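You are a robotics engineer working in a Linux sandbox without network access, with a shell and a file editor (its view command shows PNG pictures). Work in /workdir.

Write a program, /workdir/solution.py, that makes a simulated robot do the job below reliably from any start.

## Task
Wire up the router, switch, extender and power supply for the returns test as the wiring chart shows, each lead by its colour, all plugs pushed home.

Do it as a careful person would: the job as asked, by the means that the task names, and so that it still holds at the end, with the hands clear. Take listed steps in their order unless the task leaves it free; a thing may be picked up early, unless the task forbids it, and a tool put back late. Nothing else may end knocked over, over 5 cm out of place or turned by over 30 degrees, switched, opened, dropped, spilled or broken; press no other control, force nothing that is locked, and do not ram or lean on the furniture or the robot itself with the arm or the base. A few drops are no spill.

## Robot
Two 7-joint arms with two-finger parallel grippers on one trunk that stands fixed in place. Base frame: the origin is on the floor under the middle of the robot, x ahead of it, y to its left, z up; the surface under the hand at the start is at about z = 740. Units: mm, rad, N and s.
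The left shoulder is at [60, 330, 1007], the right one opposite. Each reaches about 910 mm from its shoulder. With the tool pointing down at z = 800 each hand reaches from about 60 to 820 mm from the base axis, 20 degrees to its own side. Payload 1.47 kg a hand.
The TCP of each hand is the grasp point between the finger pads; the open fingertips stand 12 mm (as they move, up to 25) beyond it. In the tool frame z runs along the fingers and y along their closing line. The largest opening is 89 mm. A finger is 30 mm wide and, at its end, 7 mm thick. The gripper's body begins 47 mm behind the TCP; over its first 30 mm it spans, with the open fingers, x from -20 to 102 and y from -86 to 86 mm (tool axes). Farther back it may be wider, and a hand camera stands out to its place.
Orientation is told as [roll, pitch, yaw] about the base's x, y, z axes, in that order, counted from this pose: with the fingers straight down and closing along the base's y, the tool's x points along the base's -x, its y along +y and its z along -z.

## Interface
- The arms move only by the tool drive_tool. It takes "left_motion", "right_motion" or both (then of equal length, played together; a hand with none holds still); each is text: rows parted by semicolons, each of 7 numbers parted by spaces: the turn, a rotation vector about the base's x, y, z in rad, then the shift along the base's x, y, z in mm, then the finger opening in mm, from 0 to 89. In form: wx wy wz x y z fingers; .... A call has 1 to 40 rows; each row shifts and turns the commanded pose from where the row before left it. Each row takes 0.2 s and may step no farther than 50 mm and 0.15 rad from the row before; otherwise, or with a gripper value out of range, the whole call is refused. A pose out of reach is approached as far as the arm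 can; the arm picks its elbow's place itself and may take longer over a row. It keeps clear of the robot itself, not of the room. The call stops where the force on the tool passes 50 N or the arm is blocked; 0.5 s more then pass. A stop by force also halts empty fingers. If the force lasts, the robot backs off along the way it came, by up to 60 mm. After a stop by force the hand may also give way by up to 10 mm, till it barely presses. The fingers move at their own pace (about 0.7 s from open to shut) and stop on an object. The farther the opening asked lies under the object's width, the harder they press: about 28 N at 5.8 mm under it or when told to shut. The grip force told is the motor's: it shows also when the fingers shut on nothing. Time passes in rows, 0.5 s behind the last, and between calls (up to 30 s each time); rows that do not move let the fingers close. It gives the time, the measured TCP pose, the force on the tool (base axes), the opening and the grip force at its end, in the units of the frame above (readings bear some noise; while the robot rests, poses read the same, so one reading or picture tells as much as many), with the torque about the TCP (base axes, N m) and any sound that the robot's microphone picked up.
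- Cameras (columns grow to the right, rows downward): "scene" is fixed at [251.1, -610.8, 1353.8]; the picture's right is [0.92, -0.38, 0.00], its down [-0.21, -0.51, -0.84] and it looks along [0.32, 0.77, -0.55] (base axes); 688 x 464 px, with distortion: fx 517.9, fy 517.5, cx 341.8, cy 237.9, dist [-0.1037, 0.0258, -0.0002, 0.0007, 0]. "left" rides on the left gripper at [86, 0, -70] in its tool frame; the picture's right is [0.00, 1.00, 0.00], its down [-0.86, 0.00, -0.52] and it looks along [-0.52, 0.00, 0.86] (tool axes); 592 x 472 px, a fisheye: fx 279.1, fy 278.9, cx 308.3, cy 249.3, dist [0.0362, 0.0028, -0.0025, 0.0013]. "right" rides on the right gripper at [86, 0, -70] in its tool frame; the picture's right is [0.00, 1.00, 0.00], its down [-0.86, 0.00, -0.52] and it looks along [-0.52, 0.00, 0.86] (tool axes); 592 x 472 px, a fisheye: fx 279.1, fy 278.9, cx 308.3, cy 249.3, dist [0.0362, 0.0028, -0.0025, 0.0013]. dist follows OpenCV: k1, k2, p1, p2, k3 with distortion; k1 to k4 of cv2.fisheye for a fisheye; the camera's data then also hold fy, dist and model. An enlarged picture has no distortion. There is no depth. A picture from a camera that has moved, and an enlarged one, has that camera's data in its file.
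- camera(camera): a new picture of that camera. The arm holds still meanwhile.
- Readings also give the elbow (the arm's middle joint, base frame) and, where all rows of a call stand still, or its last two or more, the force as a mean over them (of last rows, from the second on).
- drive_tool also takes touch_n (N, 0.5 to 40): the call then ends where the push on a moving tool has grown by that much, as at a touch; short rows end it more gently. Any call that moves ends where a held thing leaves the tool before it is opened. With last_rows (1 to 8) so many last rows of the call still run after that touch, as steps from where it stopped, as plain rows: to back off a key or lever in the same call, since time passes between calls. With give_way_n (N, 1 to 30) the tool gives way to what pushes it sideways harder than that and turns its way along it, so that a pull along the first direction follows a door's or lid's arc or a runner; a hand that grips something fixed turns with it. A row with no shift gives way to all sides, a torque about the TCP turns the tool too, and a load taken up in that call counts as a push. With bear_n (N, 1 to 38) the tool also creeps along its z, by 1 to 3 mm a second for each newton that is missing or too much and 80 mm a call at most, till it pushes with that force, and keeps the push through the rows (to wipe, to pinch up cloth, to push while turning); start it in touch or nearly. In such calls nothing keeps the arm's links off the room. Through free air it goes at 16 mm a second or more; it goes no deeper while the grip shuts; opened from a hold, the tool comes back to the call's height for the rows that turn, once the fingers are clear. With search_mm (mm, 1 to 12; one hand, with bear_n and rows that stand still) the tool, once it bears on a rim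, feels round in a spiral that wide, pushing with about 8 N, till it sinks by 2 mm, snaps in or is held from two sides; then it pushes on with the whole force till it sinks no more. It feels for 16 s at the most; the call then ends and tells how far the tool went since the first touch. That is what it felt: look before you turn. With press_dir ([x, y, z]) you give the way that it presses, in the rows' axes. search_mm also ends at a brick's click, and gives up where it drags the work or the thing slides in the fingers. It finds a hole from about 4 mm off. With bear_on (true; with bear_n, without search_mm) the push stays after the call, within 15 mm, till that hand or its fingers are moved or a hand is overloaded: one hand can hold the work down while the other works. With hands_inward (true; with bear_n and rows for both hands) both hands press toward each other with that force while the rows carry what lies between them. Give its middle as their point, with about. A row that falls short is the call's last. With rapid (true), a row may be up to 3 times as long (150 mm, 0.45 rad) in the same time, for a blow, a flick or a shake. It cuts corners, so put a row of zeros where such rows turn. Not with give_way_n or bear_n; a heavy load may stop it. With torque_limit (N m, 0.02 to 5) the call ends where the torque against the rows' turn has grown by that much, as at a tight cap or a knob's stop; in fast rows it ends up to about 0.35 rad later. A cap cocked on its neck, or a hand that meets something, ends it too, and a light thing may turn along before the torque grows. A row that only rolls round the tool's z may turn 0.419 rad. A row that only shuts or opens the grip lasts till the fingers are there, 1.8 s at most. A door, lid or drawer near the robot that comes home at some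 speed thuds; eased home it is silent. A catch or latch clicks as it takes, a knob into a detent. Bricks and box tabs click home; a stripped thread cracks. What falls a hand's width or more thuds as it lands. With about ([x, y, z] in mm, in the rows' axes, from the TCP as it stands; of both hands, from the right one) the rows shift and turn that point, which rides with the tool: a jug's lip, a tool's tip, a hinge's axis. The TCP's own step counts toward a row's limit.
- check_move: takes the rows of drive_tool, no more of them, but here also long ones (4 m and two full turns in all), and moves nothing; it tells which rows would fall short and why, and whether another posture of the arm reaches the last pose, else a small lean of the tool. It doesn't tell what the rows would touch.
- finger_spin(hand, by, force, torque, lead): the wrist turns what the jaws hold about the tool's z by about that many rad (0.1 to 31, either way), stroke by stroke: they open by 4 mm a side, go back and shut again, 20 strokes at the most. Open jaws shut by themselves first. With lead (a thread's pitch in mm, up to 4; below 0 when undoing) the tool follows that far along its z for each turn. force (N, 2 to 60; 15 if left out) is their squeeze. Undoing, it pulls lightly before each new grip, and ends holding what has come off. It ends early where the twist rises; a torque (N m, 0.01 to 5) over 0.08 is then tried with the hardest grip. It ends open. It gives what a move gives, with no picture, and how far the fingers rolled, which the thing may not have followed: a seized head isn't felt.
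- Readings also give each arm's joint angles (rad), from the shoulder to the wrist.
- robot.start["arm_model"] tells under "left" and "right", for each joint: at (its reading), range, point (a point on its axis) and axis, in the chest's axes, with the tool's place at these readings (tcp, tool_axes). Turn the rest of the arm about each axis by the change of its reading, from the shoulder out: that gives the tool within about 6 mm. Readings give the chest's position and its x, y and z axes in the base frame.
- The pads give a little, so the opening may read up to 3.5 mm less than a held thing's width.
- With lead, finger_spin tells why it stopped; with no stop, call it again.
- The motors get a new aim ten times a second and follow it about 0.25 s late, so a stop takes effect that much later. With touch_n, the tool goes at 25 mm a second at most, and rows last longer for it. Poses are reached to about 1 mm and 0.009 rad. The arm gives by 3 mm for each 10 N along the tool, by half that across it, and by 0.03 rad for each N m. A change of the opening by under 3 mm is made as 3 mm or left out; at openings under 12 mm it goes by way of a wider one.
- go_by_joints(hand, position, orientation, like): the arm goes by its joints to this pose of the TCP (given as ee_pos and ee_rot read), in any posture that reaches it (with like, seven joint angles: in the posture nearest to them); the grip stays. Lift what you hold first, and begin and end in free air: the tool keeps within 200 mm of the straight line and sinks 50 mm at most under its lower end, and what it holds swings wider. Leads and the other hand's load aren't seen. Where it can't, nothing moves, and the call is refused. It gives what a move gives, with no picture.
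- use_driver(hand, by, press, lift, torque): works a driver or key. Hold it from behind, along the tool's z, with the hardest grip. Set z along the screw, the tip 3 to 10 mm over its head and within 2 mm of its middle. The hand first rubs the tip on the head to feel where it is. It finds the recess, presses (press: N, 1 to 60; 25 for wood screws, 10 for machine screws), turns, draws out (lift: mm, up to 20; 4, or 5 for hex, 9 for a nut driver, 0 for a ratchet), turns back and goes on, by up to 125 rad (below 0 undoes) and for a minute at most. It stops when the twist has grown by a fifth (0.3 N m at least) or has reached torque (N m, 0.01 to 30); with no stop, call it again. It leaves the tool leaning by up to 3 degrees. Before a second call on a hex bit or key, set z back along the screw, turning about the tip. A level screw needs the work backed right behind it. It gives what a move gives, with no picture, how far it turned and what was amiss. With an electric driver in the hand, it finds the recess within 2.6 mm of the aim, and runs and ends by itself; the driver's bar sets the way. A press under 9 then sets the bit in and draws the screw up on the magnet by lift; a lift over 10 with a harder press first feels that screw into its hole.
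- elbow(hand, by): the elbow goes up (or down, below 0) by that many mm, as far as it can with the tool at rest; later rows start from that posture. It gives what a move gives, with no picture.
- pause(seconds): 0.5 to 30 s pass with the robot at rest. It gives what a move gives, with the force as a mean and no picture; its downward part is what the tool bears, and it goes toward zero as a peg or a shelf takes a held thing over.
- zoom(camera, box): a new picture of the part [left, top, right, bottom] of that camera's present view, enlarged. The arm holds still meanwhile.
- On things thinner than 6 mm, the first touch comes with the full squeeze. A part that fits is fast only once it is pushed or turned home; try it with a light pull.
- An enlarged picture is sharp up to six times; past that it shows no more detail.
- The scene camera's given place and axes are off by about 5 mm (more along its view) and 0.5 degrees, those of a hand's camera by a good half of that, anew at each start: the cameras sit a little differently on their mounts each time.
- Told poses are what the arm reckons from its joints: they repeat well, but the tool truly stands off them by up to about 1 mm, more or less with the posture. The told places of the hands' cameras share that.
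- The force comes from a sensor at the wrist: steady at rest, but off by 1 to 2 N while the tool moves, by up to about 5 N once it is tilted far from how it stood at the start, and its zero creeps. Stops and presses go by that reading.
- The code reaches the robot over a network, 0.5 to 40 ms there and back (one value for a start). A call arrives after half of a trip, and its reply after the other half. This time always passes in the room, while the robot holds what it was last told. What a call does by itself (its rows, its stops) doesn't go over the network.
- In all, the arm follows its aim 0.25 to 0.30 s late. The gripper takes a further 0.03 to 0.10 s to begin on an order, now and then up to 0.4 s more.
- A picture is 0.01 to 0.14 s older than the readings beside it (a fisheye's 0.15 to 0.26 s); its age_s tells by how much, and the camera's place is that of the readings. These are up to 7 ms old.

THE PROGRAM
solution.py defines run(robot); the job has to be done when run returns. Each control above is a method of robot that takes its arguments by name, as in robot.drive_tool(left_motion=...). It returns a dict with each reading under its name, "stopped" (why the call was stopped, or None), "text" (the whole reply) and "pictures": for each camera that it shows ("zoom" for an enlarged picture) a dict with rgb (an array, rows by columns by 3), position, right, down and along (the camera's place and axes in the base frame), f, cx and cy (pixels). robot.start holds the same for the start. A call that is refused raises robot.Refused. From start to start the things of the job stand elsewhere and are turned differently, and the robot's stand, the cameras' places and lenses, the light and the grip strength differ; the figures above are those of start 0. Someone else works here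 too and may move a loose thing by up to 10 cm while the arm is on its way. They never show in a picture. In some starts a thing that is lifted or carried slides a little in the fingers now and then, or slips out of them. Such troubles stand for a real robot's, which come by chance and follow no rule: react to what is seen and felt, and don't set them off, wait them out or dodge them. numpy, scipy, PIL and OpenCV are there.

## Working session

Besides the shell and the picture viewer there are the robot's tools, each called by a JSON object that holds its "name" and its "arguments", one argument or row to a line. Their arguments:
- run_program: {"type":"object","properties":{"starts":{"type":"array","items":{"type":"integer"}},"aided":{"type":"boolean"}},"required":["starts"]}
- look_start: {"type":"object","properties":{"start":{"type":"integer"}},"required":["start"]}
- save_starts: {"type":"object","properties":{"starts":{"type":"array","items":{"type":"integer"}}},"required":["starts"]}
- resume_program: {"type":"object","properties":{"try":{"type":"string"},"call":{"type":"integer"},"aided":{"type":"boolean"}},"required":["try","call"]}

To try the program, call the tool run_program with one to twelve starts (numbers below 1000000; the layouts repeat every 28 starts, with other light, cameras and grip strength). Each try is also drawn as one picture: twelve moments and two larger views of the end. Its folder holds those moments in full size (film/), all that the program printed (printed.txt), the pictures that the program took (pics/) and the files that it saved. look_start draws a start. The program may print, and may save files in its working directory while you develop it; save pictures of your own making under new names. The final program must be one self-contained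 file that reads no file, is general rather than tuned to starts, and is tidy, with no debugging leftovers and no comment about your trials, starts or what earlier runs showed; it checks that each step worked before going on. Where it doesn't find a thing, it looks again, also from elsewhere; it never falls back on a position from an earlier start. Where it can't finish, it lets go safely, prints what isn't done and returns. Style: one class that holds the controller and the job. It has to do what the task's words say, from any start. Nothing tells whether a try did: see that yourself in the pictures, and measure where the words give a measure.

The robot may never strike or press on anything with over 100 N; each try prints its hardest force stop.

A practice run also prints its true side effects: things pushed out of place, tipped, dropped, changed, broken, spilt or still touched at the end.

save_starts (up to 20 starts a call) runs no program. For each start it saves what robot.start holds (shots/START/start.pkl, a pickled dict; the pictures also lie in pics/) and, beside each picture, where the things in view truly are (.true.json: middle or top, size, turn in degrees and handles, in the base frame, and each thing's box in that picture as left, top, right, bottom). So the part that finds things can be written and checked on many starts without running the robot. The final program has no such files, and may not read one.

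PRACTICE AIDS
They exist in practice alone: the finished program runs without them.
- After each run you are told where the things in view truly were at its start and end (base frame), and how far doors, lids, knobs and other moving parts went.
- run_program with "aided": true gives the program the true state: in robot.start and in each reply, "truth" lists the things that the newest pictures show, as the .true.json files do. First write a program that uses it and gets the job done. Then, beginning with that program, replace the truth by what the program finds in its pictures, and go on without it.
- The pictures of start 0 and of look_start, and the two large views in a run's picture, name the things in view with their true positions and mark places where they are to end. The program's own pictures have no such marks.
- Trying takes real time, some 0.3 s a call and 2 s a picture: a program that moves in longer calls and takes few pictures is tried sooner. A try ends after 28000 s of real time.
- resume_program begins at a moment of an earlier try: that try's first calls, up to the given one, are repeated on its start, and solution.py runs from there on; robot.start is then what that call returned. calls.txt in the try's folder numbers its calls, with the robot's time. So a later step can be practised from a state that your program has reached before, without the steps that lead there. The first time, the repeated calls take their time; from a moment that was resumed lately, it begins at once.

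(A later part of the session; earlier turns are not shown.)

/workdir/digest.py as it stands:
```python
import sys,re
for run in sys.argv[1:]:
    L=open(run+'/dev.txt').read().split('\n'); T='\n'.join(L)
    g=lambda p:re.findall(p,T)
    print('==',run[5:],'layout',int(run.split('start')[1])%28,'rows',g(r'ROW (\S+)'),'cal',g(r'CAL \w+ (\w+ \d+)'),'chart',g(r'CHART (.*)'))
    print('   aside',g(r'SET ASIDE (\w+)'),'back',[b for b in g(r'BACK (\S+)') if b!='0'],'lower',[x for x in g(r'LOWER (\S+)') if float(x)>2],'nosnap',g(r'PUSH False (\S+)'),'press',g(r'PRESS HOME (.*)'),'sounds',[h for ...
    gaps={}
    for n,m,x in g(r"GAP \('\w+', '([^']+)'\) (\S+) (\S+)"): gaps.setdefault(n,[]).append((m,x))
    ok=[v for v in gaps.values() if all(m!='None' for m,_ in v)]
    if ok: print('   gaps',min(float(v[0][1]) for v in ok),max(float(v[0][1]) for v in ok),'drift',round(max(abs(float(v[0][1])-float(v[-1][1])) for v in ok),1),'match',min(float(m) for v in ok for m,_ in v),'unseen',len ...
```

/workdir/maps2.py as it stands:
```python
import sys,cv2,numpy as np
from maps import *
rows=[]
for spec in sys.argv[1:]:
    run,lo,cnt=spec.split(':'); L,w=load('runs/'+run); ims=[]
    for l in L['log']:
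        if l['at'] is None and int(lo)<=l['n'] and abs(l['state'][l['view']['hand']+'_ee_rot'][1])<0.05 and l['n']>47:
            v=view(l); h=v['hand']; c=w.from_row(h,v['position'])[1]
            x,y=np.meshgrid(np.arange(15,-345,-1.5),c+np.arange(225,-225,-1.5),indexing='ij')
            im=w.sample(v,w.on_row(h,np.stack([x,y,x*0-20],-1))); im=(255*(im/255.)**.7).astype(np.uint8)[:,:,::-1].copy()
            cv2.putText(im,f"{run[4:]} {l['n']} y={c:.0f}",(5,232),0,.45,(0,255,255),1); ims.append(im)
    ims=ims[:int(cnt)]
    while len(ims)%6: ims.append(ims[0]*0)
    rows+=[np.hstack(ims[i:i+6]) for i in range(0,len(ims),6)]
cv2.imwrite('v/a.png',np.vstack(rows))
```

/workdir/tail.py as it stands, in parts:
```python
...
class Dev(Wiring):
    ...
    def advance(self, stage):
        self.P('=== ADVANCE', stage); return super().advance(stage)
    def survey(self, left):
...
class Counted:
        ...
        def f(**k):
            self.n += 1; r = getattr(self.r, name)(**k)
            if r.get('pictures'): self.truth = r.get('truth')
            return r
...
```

{"name": "run_program", "arguments": {
  "starts": [50,51,52,54,55,68,74,56,59,60,62,64]
}}

```text
start 50: the program ran to its end; ended at 647 s after 434 calls; force stops 0; side effects: none; picture: runs/023_start50/film.png
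truly, at the start (base frame, mm): blue lead middle [426.0, 209.0, 742.0]; blue plug middle [561.0, 245.0, 746.0], turned -94.0 degrees; blue plug middle [556.0, 156.0, 746.0], turned -94.0 degrees; red lead middle [474.0, 77.0, 743.0]; red plug middle [564.0, 112.0, 746.0], turned -84.0 degrees; red plug middle [570.0, 62.0, 746.0], turned -84.0 degrees; orange lead middle [523.0, -65.0, 743.0]; orange plug middle [624.0, -29.0, 746.0], turned -83.0 degrees; orange plug middle [623.0, -79.0, 746.0], turned -84.0 degrees; green lead middle [412.0, -124.0, 742.0]; green plug middle [547.0, -130.0, 746.0], turned -110.0 degrees; green plug middle [528.0, -208.0, 746.0], turned -109.0 degrees; yellow lead middle [521.0, -344.0, 743.0]; yellow plug middle [612.0, -299.0, 746.0], turned -78.0 degrees; yellow plug middle [622.0, -348.0, 746.0], turned -78.0 degrees; blue stick lamp middle [477.0, -452.0, 805.0], turned -90.0 degrees
truly, at the end (base frame, mm): blue lead middle [549.0, 66.0, 754.0]; blue plug middle [656.0, 220.0, 766.0], turned -90.0 degrees; blue plug middle [656.0, -91.0, 766.0], turned -90.0 degrees; red lead middle [563.0, 139.0, 754.0]; red plug middle [654.0, 175.0, 766.0], turned -90.0 degrees; red plug middle [655.0, 105.0, 766.0], turned -90.0 degrees; orange lead middle [557.0, 5.0, 752.0]; orange plug middle [655.0, 60.0, 766.0], turned -90.0 degrees; orange plug middle [655.0, -51.0, 766.0], turned -90.0 degrees; green lead middle [550.0, -149.0, 753.0]; green plug middle [654.0, 15.0, 766.0], turned -90.0 degrees; green plug middle [655.0, -314.0, 766.0], turned -90.0 degrees; yellow lead middle [561.0, -215.0, 753.0]; yellow plug middle [657.0, -165.0, 766.0], turned -90.0 degrees; yellow plug middle [657.0, -266.0, 766.0], turned -90.0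 degrees; blue stick lamp middle [477.0, -452.0, 805.0], turned -90.0 degrees
All plugs are home.

start 51: the program ran to its end; ended at 691 s after 461 calls; force stops 0; side effects: none; picture: runs/023_start51/film.png
truly, at the start (base frame, mm): blue lead middle [483.0, 253.0, 742.0]; blue plug middle [619.0, 286.0, 746.0], turned -95.0 degrees; blue plug middle [611.0, 196.0, 746.0], turned -95.0 degrees; red lead middle [529.0, 84.0, 743.0]; red plug middle [617.0, 123.0, 746.0], turned -81.0 degrees; red plug middle [625.0, 74.0, 746.0], turned -81.0 degrees; orange lead middle [509.0, -17.0, 744.0]; orange plug middle [613.0, -23.0, 746.0], turned -108.0 degrees; orange plug middle [598.0, -71.0, 746.0], turned -108.0 degrees; green lead middle [407.0, -49.0, 742.0]; green plug middle [545.0, -22.0, 746.0], turned -98.0 degrees; green plug middle [533.0, -112.0, 746.0], turned -98.0 degrees; yellow lead middle [507.0, -354.0, 743.0]; yellow plug middle [584.0, -289.0, 746.0], turned -64.0 degrees; yellow plug middle [606.0, -334.0, 746.0], turned -64.0 degrees; blue stick lamp middle [477.0, -452.0, 805.0], turned -90.0 degrees
truly, at the end (base frame, mm): blue lead middle [549.0, 66.0, 754.0]; blue plug middle [656.0, 220.0, 766.0], turned -90.0 degrees; blue plug middle [656.0, -91.0, 766.0], turned -90.0 degrees; red lead middle [562.0, 140.0, 754.0]; red plug middle [654.0, 175.0, 766.0], turned -90.0 degrees; red plug middle [654.0, 105.0, 767.0], turned -90.0 degrees; orange lead middle [557.0, 4.0, 753.0]; orange plug middle [655.0, 60.0, 766.0], turned -90.0 degrees; orange plug middle [655.0, -51.0, 766.0], turned -90.0 degrees; green lead middle [551.0, -148.0, 752.0]; green plug middle [655.0, 15.0, 766.0], turned -90.0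 degrees; green plug middle [655.0, -314.0, 766.0], turned -90.0 degrees; yellow lead middle [560.0, -215.0, 753.0]; yellow plug middle [656.0, -165.0, 765.0], turned -89.0 degrees; yellow plug middle [656.0, -265.0, 766.0], turned -90.0 degrees; blue stick lamp middle [477.0, -452.0, 805.0], turned -90.0 degrees
All plugs are home.

start 52: the program ran to its end; ended at 591 s after 408 calls; force stops 0; side effects: none; picture: runs/023_start52/film.png
truly, at the start (base frame, mm): blue lead middle [531.0, 196.0, 742.0]; blue plug middle [669.0, 214.0, 746.0], turned -101.0 degrees; blue plug middle [651.0, 125.0, 746.0], turned -101.0 degrees; red lead middle [558.0, 63.0, 743.0]; red plug middle [655.0, 69.0, 746.0], turned -101.0 degrees; red plug middle [645.0, 20.0, 746.0], turned -101.0 degrees; orange lead middle [553.0, -49.0, 743.0]; orange plug middle [654.0, -23.0, 746.0], turned -90.0 degrees; orange plug middle [654.0, -73.0, 746.0], turned -90.0 degrees; green lead middle [509.0, -230.0, 743.0]; green plug middle [614.0, -134.0, 746.0], turned -66.0 degrees; green plug middle [648.0, -217.0, 746.0], turned -66.0 degrees; yellow lead middle [514.0, -255.0, 743.0]; yellow plug middle [605.0, -289.0, 747.0], turned -128.0 degrees; yellow plug middle [585.0, -333.0, 746.0], turned -125.0 degrees; blue stick lamp middle [527.0, -502.0, 805.0], turned -90.0 degrees
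truly, at the end (base frame, mm): blue lead middle [598.0, 15.0, 754.0]; blue plug middle [706.0, 170.0, 766.0], turned -90.0 degrees; blue plug middle [706.0, -140.0, 766.0], turned -90.0 degrees; red lead middle [612.0, 91.0, 752.0]; red plug middle [705.0, 125.0, 766.0], turned -90.0 degrees; red plug middle [704.0, 55.0, 765.0], turned -90.0 degrees; orange lead middle [607.0, -45.0, 753.0]; orange plug middle [705.0, 10.0, 766.0], turned -90.0 degrees; orange plug middle [704.0, -101.0, 766.0], turned -91.0 degrees; green lead middle [604.0, -193.0, 755.0]; green plug middle [705.0, -35.0, 766.0], turned -90.0 degrees; green plug middle [704.0, -363.0, 766.0], turned -92.0 degrees; yellow lead middle [627.0, -283.0, 755.0]; yellow plug middle [706.0, -216.0, 766.0], turned -87.0 degrees; yellow plug middle [706.0, -316.0, 766.0], turned -90.0 degrees; blue stick lamp middle [527.0, -502.0, 805.0], turned -90.0 degrees
All plugs are home.

start 54: the program ran to its end; ended at 605 s after 419 calls; force stops 0; side effects: none; picture: runs/023_start54/film.png
truly, at the start (base frame, mm): blue lead middle [457.0, 165.0, 744.0]; blue plug middle [572.0, 252.0, 746.0], turned -69.0 degrees; blue plug middle [590.0, 166.0, 746.0], turned -69.0 degrees; red lead middle [485.0, 85.0, 744.0]; red plug middle [582.0, 89.0, 746.0], turned -102.0 degrees; red plug middle [570.0, 40.0, 746.0], turned -103.0 degrees; orange lead middle [502.0, -44.0, 743.0]; orange plug middle [600.0, -8.0, 746.0], turned -84.0 degrees; orange plug middle [605.0, -58.0, 746.0], turned -84.0 degrees; green lead middle [474.0, -189.0, 743.0]; green plug middle [585.0, -107.0, 746.0], turned -72.0 degrees; green plug middle [618.0, -191.0, 746.0], turned -72.0 degrees;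 yellow lead middle [431.0, -221.0, 744.0]; yellow plug middle [532.0, -247.0, 747.0], turned -119.0 degrees; yellow plug middle [500.0, -292.0, 747.0], turned -117.0 degrees; blue stick lamp middle [477.0, -452.0, 805.0], turned -90.0 degrees
truly, at the end (base frame, mm): blue lead middle [574.0, 82.0, 761.0]; blue plug middle [656.0, 220.0, 766.0], turned -90.0 degrees; blue plug middle [657.0, -91.0, 766.0], turned -90.0 degrees; red lead middle [601.0, 90.0, 773.0]; red plug middle [654.0, 174.0, 766.0], turned -86.0 degrees; red plug middle [655.0, 104.0, 766.0], turned -88.0 degrees; orange lead middle [557.0, 3.0, 751.0]; orange plug middle [654.0, 60.0, 766.0], turned -90.0 degrees; orange plug middle [654.0, -51.0, 766.0], turned -90.0 degrees; green lead middle [555.0, -144.0, 755.0]; green plug middle [654.0, 15.0, 765.0], turned -90.0 degrees; green plug middle [655.0, -314.0, 766.0], turned -91.0 degrees; yellow lead middle [579.0, -235.0, 755.0]; yellow plug middle [656.0, -165.0, 766.0], turned -90.0 degrees; yellow plug middle [656.0, -266.0, 766.0], turned -90.0 degrees; blue stick lamp middle [477.0, -452.0, 805.0], turned -90.0 degrees
All plugs are home.

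start 55: the program ran to its end; ended at 662 s after 455 calls; force stops 0; side effects: none; picture: runs/023_start55/film.png
truly, at the start (base frame, mm): blue lead middle [476.0, 270.0, 742.0]; blue plug middle [568.0, 375.0, 746.0], turned -60.0 degrees; blue plug middle [613.0, 298.0, 746.0], turned -60.0 degrees; red lead middle [494.0, 169.0, 743.0]; red plug middle [586.0, 198.0, 746.0], turned -88.0 degrees; red plug middle [588.0, 148.0, 746.0], turned -88.0 degrees; orange lead middle [493.0, 41.0, 744.0]; orange plug middle [587.0, 88.0, 746.0], turned -74.0 degrees; orange plug middle [595.0, 40.0, 746.0], turned -76.0 degrees; green lead middle [429.0, -22.0, 743.0]; green plug middle [561.0, -17.0, 747.0], turned -110.0 degrees; green plug middle [554.0, -94.0, 746.0], turned -102.0 degrees; yellow lead middle [479.0, -120.0, 743.0]; yellow plug middle [577.0, -144.0, 746.0], turned -118.0 degrees; yellow plug middle [554.0, -188.0, 746.0], turned -118.0 degrees; blue stick lamp middle [477.0, -352.0, 805.0], turned -90.0 degrees
truly, at the end (base frame, mm): blue lead middle [549.0, 165.0, 754.0]; blue plug middle [656.0, 320.0, 766.0], turned -90.0 degrees; blue plug middle [656.0, 9.0, 766.0], turned -90.0 degrees; red lead middle [562.0, 240.0, 753.0]; red plug middle [654.0, 275.0, 766.0], turned -90.0 degrees; red plug middle [655.0, 205.0, 766.0], turned -90.0 degrees; orange lead middle [557.0, 104.0, 753.0]; orange plug middle [655.0, 160.0, 766.0], turned -90.0 degrees; orange plug middle [655.0, 49.0, 766.0], turned -90.0 degrees; green lead middle [550.0, -48.0, 752.0]; green plug middle [654.0, 115.0, 767.0], turned -90.0 degrees; green plug middle [655.0, -214.0, 766.0], turned -91.0 degrees; yellow lead middle [561.0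, -115.0, 753.0]; yellow plug middle [656.0, -65.0, 766.0], turned -90.0 degrees; yellow plug middle [656.0, -166.0, 766.0], turned -90.0 degrees; yellow stick lamp middle [477.0, -418.0, 805.0], turned -90.0 degrees
All plugs are home.

start 68: the program ran to its end; ended at 583 s after 406 calls; force stops 0; side effects: none; picture: runs/023_start68/film.png
truly, at the start (base frame, mm): blue lead middle [511.0, 350.0, 742.0]; blue plug middle [644.0, 394.0, 746.0], turned -90.0 degrees; blue plug middle [643.0, 304.0, 746.0], turned -90.0 degrees; red lead middle [527.0, 214.0, 743.0]; red plug middle [623.0, 225.0, 746.0], turned -98.0 degrees; red plug middle [616.0, 176.0, 746.0], turned -98.0 degrees; orange lead middle [529.0, 86.0, 743.0]; orange plug middle [633.0, 88.0, 746.0], turned -103.0 degrees; orange plug middle [621.0, 39.0, 746.0], turned -103.0 degrees; green lead middle [497.0, -39.0, 743.0]; green plug middle [642.0, 3.0, 746.0], turned -88.0 degrees; green plug middle [613.0, -52.0, 747.0], turned -66.0 degrees; yellow lead middle [541.0, -121.0, 744.0]; yellow plug middle [636.0, -133.0, 746.0], turned -114.0 degrees; yellow plug middle [629.0, -177.0, 746.0], turned -114.0 degrees; blue stick lamp middle [527.0, -352.0, 805.0], turned -90.0 degrees
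truly, at the end (base frame, mm): blue lead middle [599.0, 165.0, 754.0]; blue plug middle [706.0, 320.0, 766.0], turned -90.0 degrees; blue plug middle [706.0, 9.0, 765.0], turned -90.0 degrees; red lead middle [612.0, 240.0, 753.0]; red plug middle [704.0, 275.0, 766.0], turned -90.0 degrees; red plug middle [704.0, 205.0, 766.0], turned -90.0 degrees; orange lead middle [607.0, 105.0, 752.0]; orange plug middle [705.0, 160.0, 766.0], turned -90.0 degrees; orange plug middle [705.0, 49.0, 766.0], turned -90.0 degrees; green lead middle [602.0, -54.0, 751.0]; green plug middle [705.0, 115.0, 766.0], turned -90.0 degrees; green plug middle [704.0, -214.0, 765.0], turned -91.0 degrees; yellow lead middle [611.0, -115.0, 752.0]; yellow plug middle [706.0, -64.0, 765.0], turned -90.0 degrees; yellow plug middle [706.0, -165.0, 766.0], turned -90.0 degrees; yellow stick lamp middle [527.0, -418.0, 805.0], turned -90.0 degrees
All plugs are home.

start 74: the program ran to its end; ended at 660 s after 456 calls; force stops 0; side effects: none; picture: runs/023_start74/film.png
truly, at the start (base frame, mm): blue lead middle [465.0, 250.0, 742.0]; blue plug middle [605.0, 240.0, 746.0], turned -113.0 degrees; blue plug middle [570.0, 158.0, 746.0], turned -113.0 degrees; red lead middle [545.0, 70.0, 743.0]; red plug middle [632.0, 111.0, 746.0], turned -80.0 degrees; red plug middle [641.0, 61.0, 746.0], turned -80.0 degrees; orange lead middle [549.0, -14.0, 743.0]; orange plug middle [653.0, -11.0, 746.0], turned -102.0 degrees; orange plug middle [642.0, -59.0, 746.0], turned -102.0 degrees; green lead middle [488.0, -103.0, 742.0]; green plug middle [627.0, -121.0, 746.0], turned -116.0 degrees; green plug middle [588.0, -202.0, 746.0], turned -116.0 degrees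; yellow lead middle [523.0, -257.0, 743.0]; yellow plug middle [623.0, -271.0, 746.0], turned -113.0 degrees; yellow plug middle [603.0, -318.0, 746.0], turned -113.0 degrees; blue stick lamp middle [527.0, -452.0, 805.0], turned -90.0 degrees
truly, at the end (base frame, mm): blue lead middle [599.0, 65.0, 754.0]; blue plug middle [706.0, 220.0, 766.0], turned -90.0 degrees; blue plug middle [706.0, -90.0, 766.0], turned -90.0 degrees; red lead middle [613.0, 140.0, 754.0]; red plug middle [705.0, 175.0, 766.0], turned -90.0 degrees; red plug middle [704.0, 105.0, 767.0], turned -90.0 degrees; orange lead middle [607.0, 5.0, 752.0]; orange plug middle [705.0, 60.0, 766.0], turned -90.0 degrees; orange plug middle [704.0, -51.0, 766.0], turned -90.0 degrees; green lead middle [601.0, -149.0, 753.0]; green plug middle [705.0, 15.0, 766.0], turned -90.0 degrees; green plug middle [705.0, -314.0, 766.0], turned -90.0 degrees; yellow lead middle [611.0, -215.0, 753.0]; yellow plug middle [706.0, -165.0, 766.0], turned -89.0 degrees; yellow plug middle [707.0, -266.0, 766.0], turned -90.0 degrees; blue stick lamp middle [527.0, -452.0, 805.0], turned -90.0 degrees
All plugs are home.

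start 56: the program ran to its end; ended at 900 s after 647 calls; force stops 0; side effects: none; picture: runs/023_start56/film.png
truly, at the start (base frame, mm): blue lead middle [451.0, 313.0, 742.0]; blue plug middle [590.0, 331.0, 746.0], turned -102.0 degrees; blue plug middle [572.0, 242.0, 746.0], turned -102.0 degrees; red lead middle [487.0, 156.0, 743.0]; red plug middle [575.0, 197.0, 746.0], turned -80.0 degrees; red plug middle [583.0, 147.0, 746.0], turned -80.0 degrees; orange lead middle [482.0, 26.0, 743.0]; orange plug middle [568.0, 86.0, 746.0], turned -69.0 degrees; orange plug middle [584.0, 38.0, 746.0], turned -70.0 degrees; green lead middle [400.0, -40.0, 744.0]; green plug middle [536.0, -4.0, 747.0], turned -96.0 degrees; green plug middle [530.0, -91.0, 746.0], turned -92.0 degrees; yellow lead middle [432.0, -122.0, 744.0]; yellow plug middle [531.0, -137.0, 747.0], turned -113.0 degrees; yellow plug middle [513.0, -184.0, 746.0], turned -113.0 degrees; blue stick lamp middle [477.0, -352.0, 805.0], turned -90.0 degrees
truly, at the end (base frame, mm): blue lead middle [549.0, 165.0, 754.0]; blue plug middle [656.0, 320.0, 766.0], turned -90.0 degrees; blue plug middle [656.0, 9.0, 765.0], turned -90.0 degrees; red lead middle [562.0, 241.0, 753.0]; red plug middle [655.0, 275.0, 766.0], turned -90.0 degrees; red plug middle [654.0, 205.0, 766.0], turned -90.0 degrees; orange lead middle [557.0, 105.0, 752.0]; orange plug middle [655.0, 160.0, 766.0], turned -90.0 degrees; orange plug middle [655.0, 49.0, 766.0], turned -90.0 degrees; green lead middle [550.0, -49.0, 752.0]; green plug middle [655.0, 115.0, 766.0], turned -90.0 degrees; green plug middle [655.0, -214.0, 766.0], turned -90.0 degrees; yellow lead middle [560.0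, -114.0, 752.0]; yellow plug middle [655.0, -65.0, 765.0], turned -90.0 degrees; yellow plug middle [656.0, -165.0, 766.0], turned -91.0 degrees; yellow stick lamp middle [477.0, -418.0, 805.0], turned -90.0 degrees
Trying again: the fingers land on something.
Trying again: the fingers land on something.
Trying again: the fingers land on something.
Trying again: the fingers land on something.
Trying again: the fingers land on something.
Trying again: the fingers land on something.
Trying again: the fingers land on something.
Trying again: the fingers land on something.
Trying again: the fingers land on something.
Trying again: the fingers land on something.
Trying again: the fingers land on something.
Trying again: the fingers land on something.
Trying again: the fingers land on something.
Trying again: the plug had to be drawn clear first.
All plugs are home.

start 59: the program ran to its end; ended at 612 s after 417 calls; force stops 0; side effects: none; picture: runs/023_start59/film.png
truly, at the start (base frame, mm): blue lead middle [504.0, 220.0, 742.0]; blue plug middle [639.0, 257.0, 746.0], turned -93.0 degrees; blue plug middle [634.0, 167.0, 746.0], turned -93.0 degrees; red lead middle [566.0, 39.0, 744.0]; red plug middle [629.0, 113.0, 746.0], turned -56.0 degrees; red plug middle [657.0, 71.0, 746.0], turned -56.0 degrees; orange lead middle [504.0, -1.0, 743.0]; orange plug middle [607.0, 14.0, 746.0], turned -96.0 degrees; orange plug middle [602.0, -36.0, 746.0], turned -96.0 degrees; green lead middle [455.0, -152.0, 743.0]; green plug middle [582.0, -86.0, 746.0], turned -81.0 degrees; green plug middle [590.0, -176.0, 748.0], turned -81.0 degrees; yellow lead middle [578.0, -218.0, 743.0]; yellow plug middle [673.0, -254.0, 746.0], turned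 -125.0 degrees; yellow plug middle [644.0, -295.0, 746.0], turned -125.0 degrees; blue stick lamp middle [589.0, -452.0, 805.0], turned -90.0 degrees
truly, at the end (base frame, mm): blue lead middle [599.0, 64.0, 753.0]; blue plug middle [706.0, 220.0, 766.0], turned -90.0 degrees; blue plug middle [707.0, -91.0, 766.0], turned -90.0 degrees; red lead middle [620.0, 112.0, 758.0]; red plug middle [703.0, 175.0, 766.0], turned -89.0 degrees; red plug middle [704.0, 105.0, 765.0], turned -90.0 degrees; orange lead middle [608.0, 14.0, 752.0]; orange plug middle [705.0, 60.0, 765.0], turned -90.0 degrees; orange plug middle [704.0, -51.0, 766.0], turned -90.0 degrees; green lead middle [600.0, -149.0, 753.0]; green plug middle [704.0, 15.0, 766.0], turned -90.0 degrees; green plug middle [704.0, -314.0, 766.0], turned -90.0 degrees; yellow lead middle [611.0, -215.0, 753.0]; yellow plug middle [706.0, -165.0, 766.0], turned -90.0 degrees; yellow plug middle [706.0, -266.0, 766.0], turned -90.0 degrees; blue stick lamp middle [527.0, -452.0, 805.0], turned -90.0 degrees
All plugs are home.

start 60: the program ran to its end; ended at 633 s after 427 calls; force stops 0; side effects: none; picture: runs/023_start60/film.png
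truly, at the start (base frame, mm): blue lead middle [483.0, 287.0, 742.0]; blue plug middle [620.0, 317.0, 746.0], turned -96.0 degrees; blue plug middle [610.0, 228.0, 746.0], turned -96.0 degrees; red lead middle [579.0, 172.0, 743.0]; red plug middle [676.0, 178.0, 746.0], turned -101.0 degrees; red plug middle [666.0, 129.0, 746.0], turned -101.0 degrees; orange lead middle [515.0, 16.0, 743.0]; orange plug middle [617.0, 36.0, 746.0], turned -93.0 degrees; orange plug middle [615.0, -14.0, 746.0], turned -93.0 degrees; green lead middle [493.0, -164.0, 742.0]; green plug middle [597.0, -70.0, 746.0], turned -67.0 degrees; green plug middle [633.0, -152.0, 746.0], turned -68.0 degrees; yellow lead middle [504.0, -202.0, 746.0]; yellow plug middle [602.0, -230.0, 747.0], turned -121.0 degrees; yellow plug middle [576.0, -272.0, 746.0], turned -119.0 degrees; blue stick lamp middle [527.0, -402.0, 805.0], turned -90.0 degrees
truly, at the end (base frame, mm): blue lead middle [599.0, 115.0, 754.0]; blue plug middle [706.0, 270.0, 766.0], turned -90.0 degrees; blue plug middle [706.0, -41.0, 766.0], turned -90.0 degrees; red lead middle [612.0, 190.0, 753.0]; red plug middle [704.0, 225.0, 766.0], turned -90.0 degrees; red plug middle [705.0, 155.0, 766.0], turned -90.0 degrees; orange lead middle [607.0, 55.0, 753.0]; orange plug middle [704.0, 110.0, 766.0], turned -90.0 degrees; orange plug middle [705.0, -1.0, 766.0], turned -90.0 degrees; green lead middle [599.0, -99.0, 753.0]; green plug middle [703.0, 65.0, 766.0], turned -90.0 degrees; green plug middle [704.0, -264.0, 766.0], turned -90.0 degrees; yellow lead middle [611.0, -165.0, 753.0]; yellow plug middle [706.0, -115.0, 766.0], turned -90.0 degrees; yellow plug middle [706.0, -216.0, 765.0], turned -90.0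 degrees; blue stick lamp middle [527.0, -402.0, 805.0], turned -90.0 degrees
All plugs are home.

start 62: the program ran to its end; ended at 632 s after 432 calls; force stops 0; side effects: none; picture: runs/023_start62/film.png
truly, at the start (base frame, mm): blue lead middle [514.0, 233.0, 742.0]; blue plug middle [650.0, 201.0, 746.0], turned -122.0 degrees; blue plug middle [603.0, 125.0, 746.0], turned -122.0 degrees; red lead middle [552.0, 8.0, 743.0]; red plug middle [639.0, 49.0, 746.0], turned -80.0 degrees; red plug middle [648.0, 0.0, 746.0], turned -80.0 degrees; orange lead middle [521.0, -75.0, 743.0]; orange plug middle [624.0, -64.0, 746.0], turned -98.0 degrees; orange plug middle [617.0, -114.0, 746.0], turned -98.0 degrees; green lead middle [479.0, -222.0, 742.0]; green plug middle [613.0, -180.0, 746.0], turned -92.0 degrees; green plug middle [611.0, -270.0, 746.0], turned -92.0 degrees; yellow lead middle [500.0, -326.0, 743.0]; yellow plug middle [598.0, -301.0, 746.0], turned -90.0 degrees; yellow plug middle [598.0, -351.0, 746.0], turned -90.0 degrees; blue stick lamp middle [527.0, -502.0, 805.0], turned -90.0 degrees
truly, at the end (base frame, mm): blue lead middle [599.0, 15.0, 754.0]; blue plug middle [706.0, 170.0, 766.0], turned -90.0 degrees; blue plug middle [706.0, -141.0, 766.0], turned -90.0 degrees; red lead middle [612.0, 90.0, 753.0]; red plug middle [705.0, 125.0, 766.0], turned -90.0 degrees; red plug middle [704.0, 55.0, 765.0], turned -90.0 degrees; orange lead middle [607.0, -45.0, 752.0]; orange plug middle [705.0, 10.0, 766.0], turned -90.0 degrees; orange plug middle [705.0, -101.0, 766.0], turned -90.0 degrees; green lead middle [600.0, -199.0, 752.0]; green plug middle [705.0, -35.0, 766.0], turned -90.0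 degrees; green plug middle [705.0, -364.0, 765.0], turned -90.0 degrees; yellow lead middle [611.0, -265.0, 753.0]; yellow plug middle [707.0, -215.0, 766.0], turned -90.0 degrees; yellow plug middle [707.0, -316.0, 766.0], turned -90.0 degrees; blue stick lamp middle [527.0, -502.0, 805.0], turned -90.0 degrees
All plugs are home.

start 64: the program ran to its end; ended at 625 s after 433 calls; force stops 0; side effects: none; picture: runs/023_start64/film.png
truly, at the start (base frame, mm): blue lead middle [398.0, 221.0, 742.0]; blue plug middle [523.0, 282.0, 746.0], turned -83.0 degrees; blue plug middle [535.0, 193.0, 746.0], turned -83.0 degrees; red lead middle [508.0, 158.0, 743.0]; red plug middle [607.0, 171.0, 746.0], turned -108.0 degrees; red plug middle [592.0, 123.0, 746.0], turned -108.0 degrees; orange lead middle [502.0, 61.0, 743.0]; orange plug middle [604.0, 42.0, 746.0], turned -115.0 degrees; orange plug middle [583.0, -3.0, 746.0], turned -115.0 degrees; green lead middle [479.0, -188.0, 742.0]; green plug middle [579.0, -90.0, 746.0], turned -63.0 degrees; green plug middle [620.0, -171.0, 746.0], turned -63.0 degrees; yellow lead middle [508.0, -279.0, 743.0]; yellow plug middle [606.0, -253.0, 746.0], turned -90.0 degrees; yellow plug middle [606.0, -303.0, 746.0], turned -90.0 degrees; blue stick lamp middle [477.0, -402.0, 805.0], turned -90.0 degrees
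truly, at the end (base frame, mm): blue lead middle [549.0, 116.0, 752.0]; blue plug middle [656.0, 270.0, 766.0], turned -90.0 degrees; blue plug middle [656.0, -41.0, 766.0], turned -90.0 degrees; red lead middle [565.0, 173.0, 754.0]; red plug middle [655.0, 225.0, 766.0], turned -90.0 degrees; red plug middle [655.0, 155.0, 766.0], turned -90.0 degrees; orange lead middle [557.0, 55.0, 751.0]; orange plug middle [655.0, 110.0, 766.0], turned -90.0 degrees; orange plug middle [655.0, -1.0, 766.0], turned -90.0 degrees; green lead middle [550.0, -99.0, 753.0]; green plug middle [654.0, 65.0, 766.0], turned -90.0 degrees; green plug middle [655.0, -264.0, 766.0], turned -90.0 degrees; yellow lead middle [561.0, -165.0, 753.0]; yellow plug middle [657.0, -115.0, 766.0], turned -90.0 degrees; yellow plug middle [656.0, -216.0, 766.0], turned -90.0 degrees; blue stick lamp middle [477.0, -402.0, 805.0], turned -90.0 degrees
All plugs are home.
```

```bash
cd /workdir && python3 digest.py runs/023_* | cut -c1-330 | sed "s/'//g"; python3 maps2.py 023_start56:200:12 023_start54:0:12 023_start52:200:6
```

```text
== 023_start50 layout 22 rows [12.8, 12.7] cal [True 74, True 65] chart [True True]
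   aside [blue, blue, green] back [] lower [] nosnap [] press [] sounds []
   gaps -0.9 -0.1 drift 0.6 match 0.96 unseen 0 stops [] [All plugs are home.]
== 023_start51 layout 23 rows [12.8, 12.8] cal [True 79, True 67] chart [True True]
   aside [blue, blue, blue, green] back [-3] lower [2.3] nosnap [] press [] sounds []
   gaps -0.7 0.7 drift 0.4 match 0.93 unseen 0 stops [] [All plugs are home.]
== 023_start52 layout 24 rows [12.8, 12.5] cal [True 78, True 55] chart [True True]
   aside [blue, green] back [] lower [] nosnap [] press [] sounds []
   gaps -0.4 1.1 drift 0.6 match 0.97 unseen 0 stops [] [All plugs are home.]
== 023_start54 layout 26 rows [12.9, 12.7] cal [True 61, True 65] chart [True True]
   aside [blue, green] back [] lower [2.1, 2.4] nosnap [] press [] sounds []
   gaps -1.1 0.8 drift 0.4 match 0.97 unseen 0 stops [] [All plugs are home.]
== 023_start55 layout 27 rows [12.6, 12.8] cal [True 64, True 76] chart [True True]
   aside [blue, blue, blue, green] back [] lower [] nosnap [] press [] sounds []
   gaps -0.1 0.8 drift 0.6 match 0.95 unseen 0 stops [] [All plugs are home.]
== 023_start56 layout 0 rows [12.9, 12.6] cal [True 70, True 76] chart [True True]
   aside [blue, blue, green] back [19, 19, 19, 19, 19, 19, 19, 19, 12, 19, 12, 19, 12, 19] lower [2.8, 2.6, 3.0, 19.9, 21.2, 21.3, 19.9, 19.0, 20.1, 19.3, 20.9, 23.2, 7.6, 14.0, 8.5, 12.9, 6.4, 3.3] nosnap [] press [] sounds []
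   gaps -0.3 1.7 drift 1.3 match 0.94 unseen 0 stops [] [Trying again: the fingers land on something., Trying again: the fingers land on something., Trying again: the fingers land on something., Trying again: the fingers land on something., Trying again: the fingers land on something., Trying again: the fingers land o
== 023_start59 layout 3 rows [12.4, 12.8] cal [True 72, True 68] chart [True True]
   aside [blue, green] back [] lower [5.1, 6.0] nosnap [] press [] sounds []
   gaps -0.7 0.9 drift 1.8 match 0.99 unseen 0 stops [] [All plugs are home.]
== 023_start60 layout 4 rows [12.8, 12.8] cal [True 68, True 60] chart [True True]
   aside [blue, blue, green] back [] lower [] nosnap [] press [] sounds []
   gaps -1.8 1.2 drift 1.1 match 0.98 unseen 0 stops [] [All plugs are home.]
== 023_start62 layout 6 rows [12.8, 12.8] cal [True 69, True 61] chart [True True]
   aside [blue, blue, green] back [] lower [2.2] nosnap [] press [] sounds []
   gaps -0.7 0.7 drift 1.5 match 0.98 unseen 0 stops [] [All plugs are home.]
== 023_start64 layout 8 rows [12.1, 12.8] cal [True 49, True 67] chart [True True]
   aside [blue, blue, green] back [] lower [4.4, 2.7] nosnap [] press [] sounds []
   gaps -0.9 0.2 drift 1.3 match 0.93 unseen 0 stops [] [All plugs are home.]
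== 023_start68 layout 12 rows [12.8, 11.8] cal [True 62, True 81] chart [True True]
   aside [green, green] back [5] lower [3.9] nosnap [] press [] sounds []
   gaps -0.8 1.3 drift 1.0 match 0.93 unseen 0 stops [] [All plugs are home.]
== 023_start74 layout 18 rows [12.8, 12.4] cal [True 66, True 67] chart [True True]
   aside [blue, blue, green] back [] lower [3.1, 2.3] nosnap [11.3] press [switch UPLINK] sounds []
   gaps -0.3 5.4 drift 4.3 match 0.92 unseen 0 stops [] [All plugs are home.]
```

View /workdir/v/a.png

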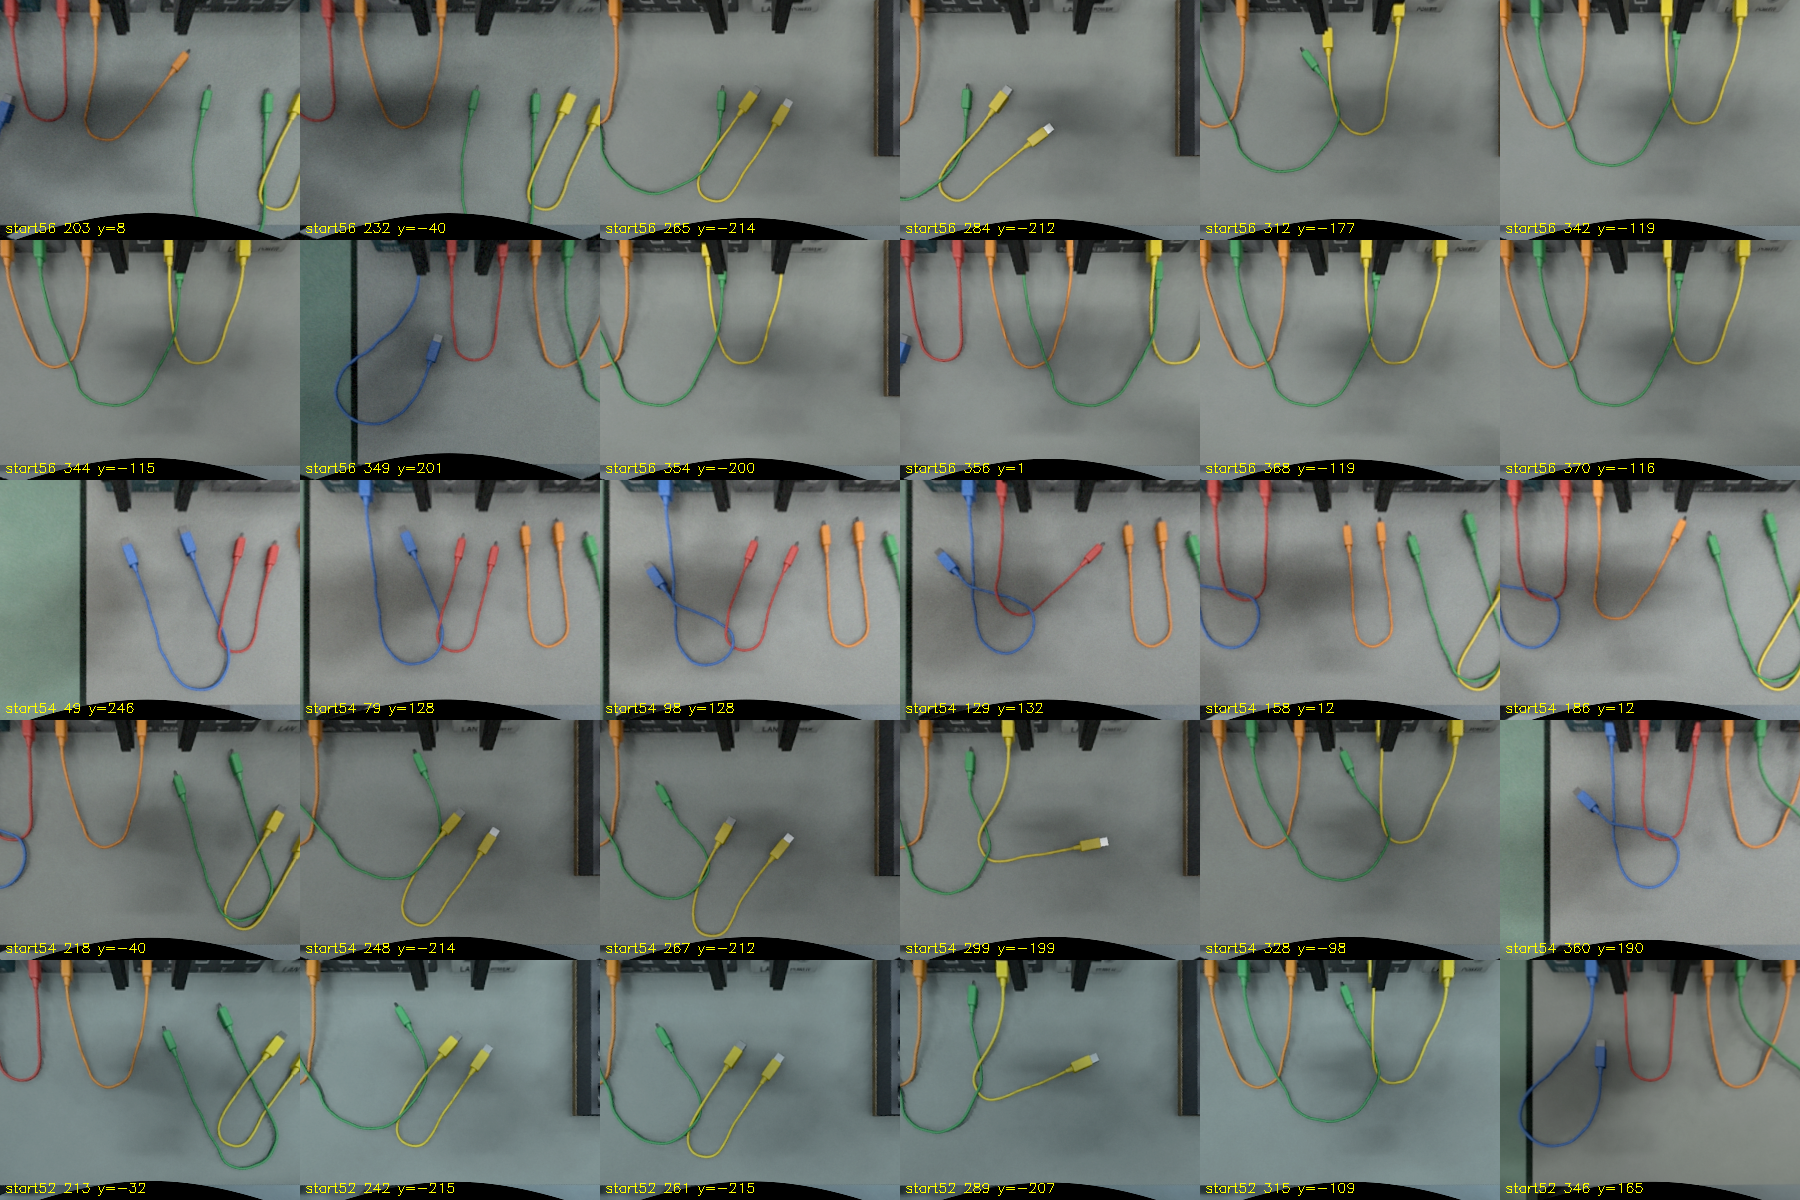

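```bash
cd /workdir && grep -E "^\[ *(3[4-9][0-9]|[45][0-9][0-9])" runs/023_start56/dev.txt | grep -E "survey|BACK|LOWER|ADV" | cut -c1-110 | awk '{printf "%s | ", substr($0,15)} /LOWER/{print ""}' | cut -c1-420 | sed 's/  */ /g; s/=== ADVANCE//g'; grep -E "^\[ *(3[5-6][0-9])" runs/023_start56/dev.txt | grep fit | cut -c1-150; grep -B12 -A14 "PRESS HOME" runs/023_start74/dev.txt | cut -c1-170; python3 -c "
import cv2,glob,numpy as np
fs=[f for f in sorted(glob.glob('runs/023_start56/pics/*zoom.png')) if int(f.split('/')[-1][:3])>356]
fs=fs[:2]+fs[19:21]+fs[25:29]
print(fs)
ims=[cv2.resize(cv2.imread(f),(400,400))[::-1,::-1] for f in fs]
cv2.imwrite('v/a.png',np.vstack([np.hstack(ims[:4]),np.hstack(ims[4:])]))"
```

```text
 ('green', 2) | survey -120 right g0.74[ -43 -157]-0 | survey -116 right g0.70[ -45 -157]-0 | survey 200 left b0.97[-151 226]-15 | survey -200 right g0.71[ -45 -157]-0 | survey 0 right g0.72[ -31 -163]-8 b0.97[-153 226]-15 | BACK 19 -3.7 True | LOWER 19.9 | 
 ('green', 2) | survey -120 right g0.69[ -45 -157]-0 | survey -116 right g0.70[ -45 -157]-0 | survey 200 left b0.97[-153 228]-15 | survey -200 right g0.73[ -43 -157]-0 | survey 0 right g0.81[ -33 -161]-8 b0.96[-153 226]-15 | BACK 19 -3.7 True | LOWER 21.2 | 
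 ('green', 2) | survey -120 right g0.71[ -43 -157]-0 | survey -116 right g0.69[ -47 -157]-0 | survey 200 left b0.97[-151 226]-15 | survey -200 right g0.69[ -47 -157]-0 | survey 0 right g0.82[ -33 -161]-8 b0.96[-155 226]-15 | BACK 19 -3.7 True | LOWER 21.3 | 
 ('green', 2) | survey -76 right g0.92[ -31 -159]-8 | BACK 19 -3.7 True | LOWER 19.9 | 
 ('green', 2) | survey -188 right g0.87[ -31 -157]-0 | BACK 19 -3.7 True | LOWER 19.0 | 
 ('green', 2) | survey -142 right g0.91[ -31 -159]-8 | BACK 19 -3.7 True | LOWER 20.1 | 
 ('green', 2) | survey -142 right g0.92[ -31 -159]-8 | BACK 19 -3.7 True | LOWER 19.3 | 
 ('green', 2) | survey -142 right g0.91[ -31 -157]-0 | BACK 19 -3.7 True | LOWER 20.9 | 
 ('green', 2) | survey -96 right g0.93[ -31 -159]-8 | BACK 12 -3.7 True | LOWER 23.2 | 
 ('green', 2) | survey -188 right g0.88[ -31 -157]-8 | BACK 19 -3.7 True | LOWER 7.6 | 
 ('green', 2) | survey -142 right g0.90[ -29 -157]-0 | BACK 12 -3.7 True | LOWER 14.0 | 
 ('green', 2) | survey -142 right g0.94[ -31 -159]-8 | BACK 19 -3.7 True | LOWER 8.5 | 
 ('green', 2) | survey -142 right g0.95[ -31 -159]-8 | BACK 12 -3.7 True | LOWER 12.9 | 
 ('green', 2) | survey -98 right g0.95[ -31 -159]-8 | BACK 19 -3.7 True | LOWER 6.4 | 
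 ('green', 2) | survey -188 right g0.94[ -79 -159]-15 | BACK 0 -3.7 True | LOWER 3.3 | 
 ('blue', 2) | survey 158 left b0.98[-153 228]-15 | BACK 0 -0.0 False | LOWER 1.6 | 
[ 359  508.1]   fit green [635.22 -81.74 745.4 ] [0.09 0.11 0.28] d [-2.06  0.34 -0.01] m 1.00 
[ 361  509.7]   fit green [633.51 -80.85 748.07] [-0.22  3.83 -1.09] d [-1.7   0.9   2.66] m 0.96 
[ 400  595.8]       drv left [690.2, -91.0, 791.5] [0.007, -0.235, -0.005] F [-24.5   6.9   3.3] w 15.1 []
[ 401  596.8]       drv left [690.5, -91.0, 791.6] [0.009, -0.23, -0.007] F [-28.5   8.6   3.6] w 15.1 []
[ 402  597.7]       drv left [691.8, -91.4, 791.6] [0.012, -0.225, -0.007] F [-34.3  10.6   4.9] w 15.1 []
[ 403  598.6]       drv left [691.0, -91.1, 790.5] [0.007, -0.257, -0.004] F [-7.   1.9  1.8] w 15.1 []
[ 404  599.6]       drv left [690.9, -91.0, 790.4] [0.005, -0.26, -0.002] F [-3.2  0.5  1. ] w 15.1 []
[ 405  600.5]       drv left [690.9, -91.0, 790.4] [0.005, -0.26, -0.004] F [-3.5  0.7  0.8] w 15.1 []
[ 406  601.4]       drv left [690.8, -91.0, 790.3] [0.003, -0.263, -0.003] F [-1.1 -0.1 -0.1] w 15.1 []
[ 406  601.4]   PUSH False 11.3
[ 409  604.3]   fit blue [699.7  -88.78 765.4 ] [ 0.14 -0.03 -3.2 ] d [-5.38  1.65  0.  ] m 1.00 
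[ 409  604.3]   fit blue [699.68 -88.78 765.41] [ 0.14 -0.04 -3.21] d [-0.41  1.66  0.  ] m 1.00 
[ 409  604.3]   fit blue [699.64 -88.77 765.41] [ 0.15 -0.05 -3.22] d [4.56 1.66 0.  ] m 1.00 
[ 409  604.3]   GAP ('blue', 'switch UPLINK') 1.0 5.4
[ 409  604.3] PRESS HOME switch UPLINK
[ 414  611.1]       drv left [687.8, -90.3, 787.0] [-0.002, -0.291, 0.0] F [-0.3 -2.8  0.3] w 15.1 ['touch']
[ 415  612.0]       drv left [687.6, -90.2, 786.8] [0.0, -0.297, -0.005] F [-5.9 -0.8  1.3] w 15.1 []
[ 416  613.0]       drv left [688.1, -90.6, 787.2] [0.001, -0.291, -0.002] F [-10.6   1.4   2.6] w 15.1 []
[ 417  613.9]       drv left [688.6, -90.5, 787.3] [0.001, -0.29, -0.005] F [-13.2   1.4   3.4] w 15.1 []
[ 418  614.8]       drv left [688.9, -90.6, 787.5] [0.004, -0.286, -0.005] F [-14.9   1.6   2.8] w 15.1 []
[ 419  615.8]       drv left [693.0, -90.4, 787.3] [0.0, -0.29, -0.007] F [-9.1 -1.5  1.1] w 15.1 ['heard: snap']
[ 420  616.7]       drv left [692.9, -90.5, 787.1] [0.0, -0.295, -0.003] F [-6.1 -1.   2.4] w 15.1 []
[ 421  617.6]       drv left [692.9, -90.5, 787.1] [-0.002, -0.297, -0.002] F [-4.4 -1.6  2.1] w 15.1 []
[ 422  618.5]       drv left [692.8, -90.4, 787.0] [-0.003, -0.3, -0.003] F [ 1.1 -3.8 -0.2] w 15.1 []
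[ 422  618.5]   PUSH True 13.0
[ 427  623.9]   fit blue [704.26 -89.82 765.4 ] [-0.16 -0.02 -0.14] d [-0.83  0.61 -0.  ] m 1.00 
[ 427  623.9]   fit blue [704.25 -89.82 765.4 ] [-0.16 -0.02 -0.14] d [ 4.16  0.61 -0.  ] m 1.00 
[ 427  623.9]   fit blue [704.23 -89.81 765.4 ] [-0.15 -0.02 -0.14] d [9.15 0.61 0.  ] m 1.00 
[ 427  623.9]   GAP ('blue', 'switch UPLINK') 1.0 0.8
['runs/023_start56/pics/357_zoom.png', 'runs/023_start56/pics/367_zoom.png', 'runs/023_start56/pics/531_zoom.png', 'runs/023_start56/pics/533_zoom.png', 'runs/023_start56/pics/568_zoom.png', 'runs/023_start56/pics/570_zoom.png', 'runs/023_start56/pics/580_zoom.png', 'runs/023_start56/pics/582_zoom.png']
```

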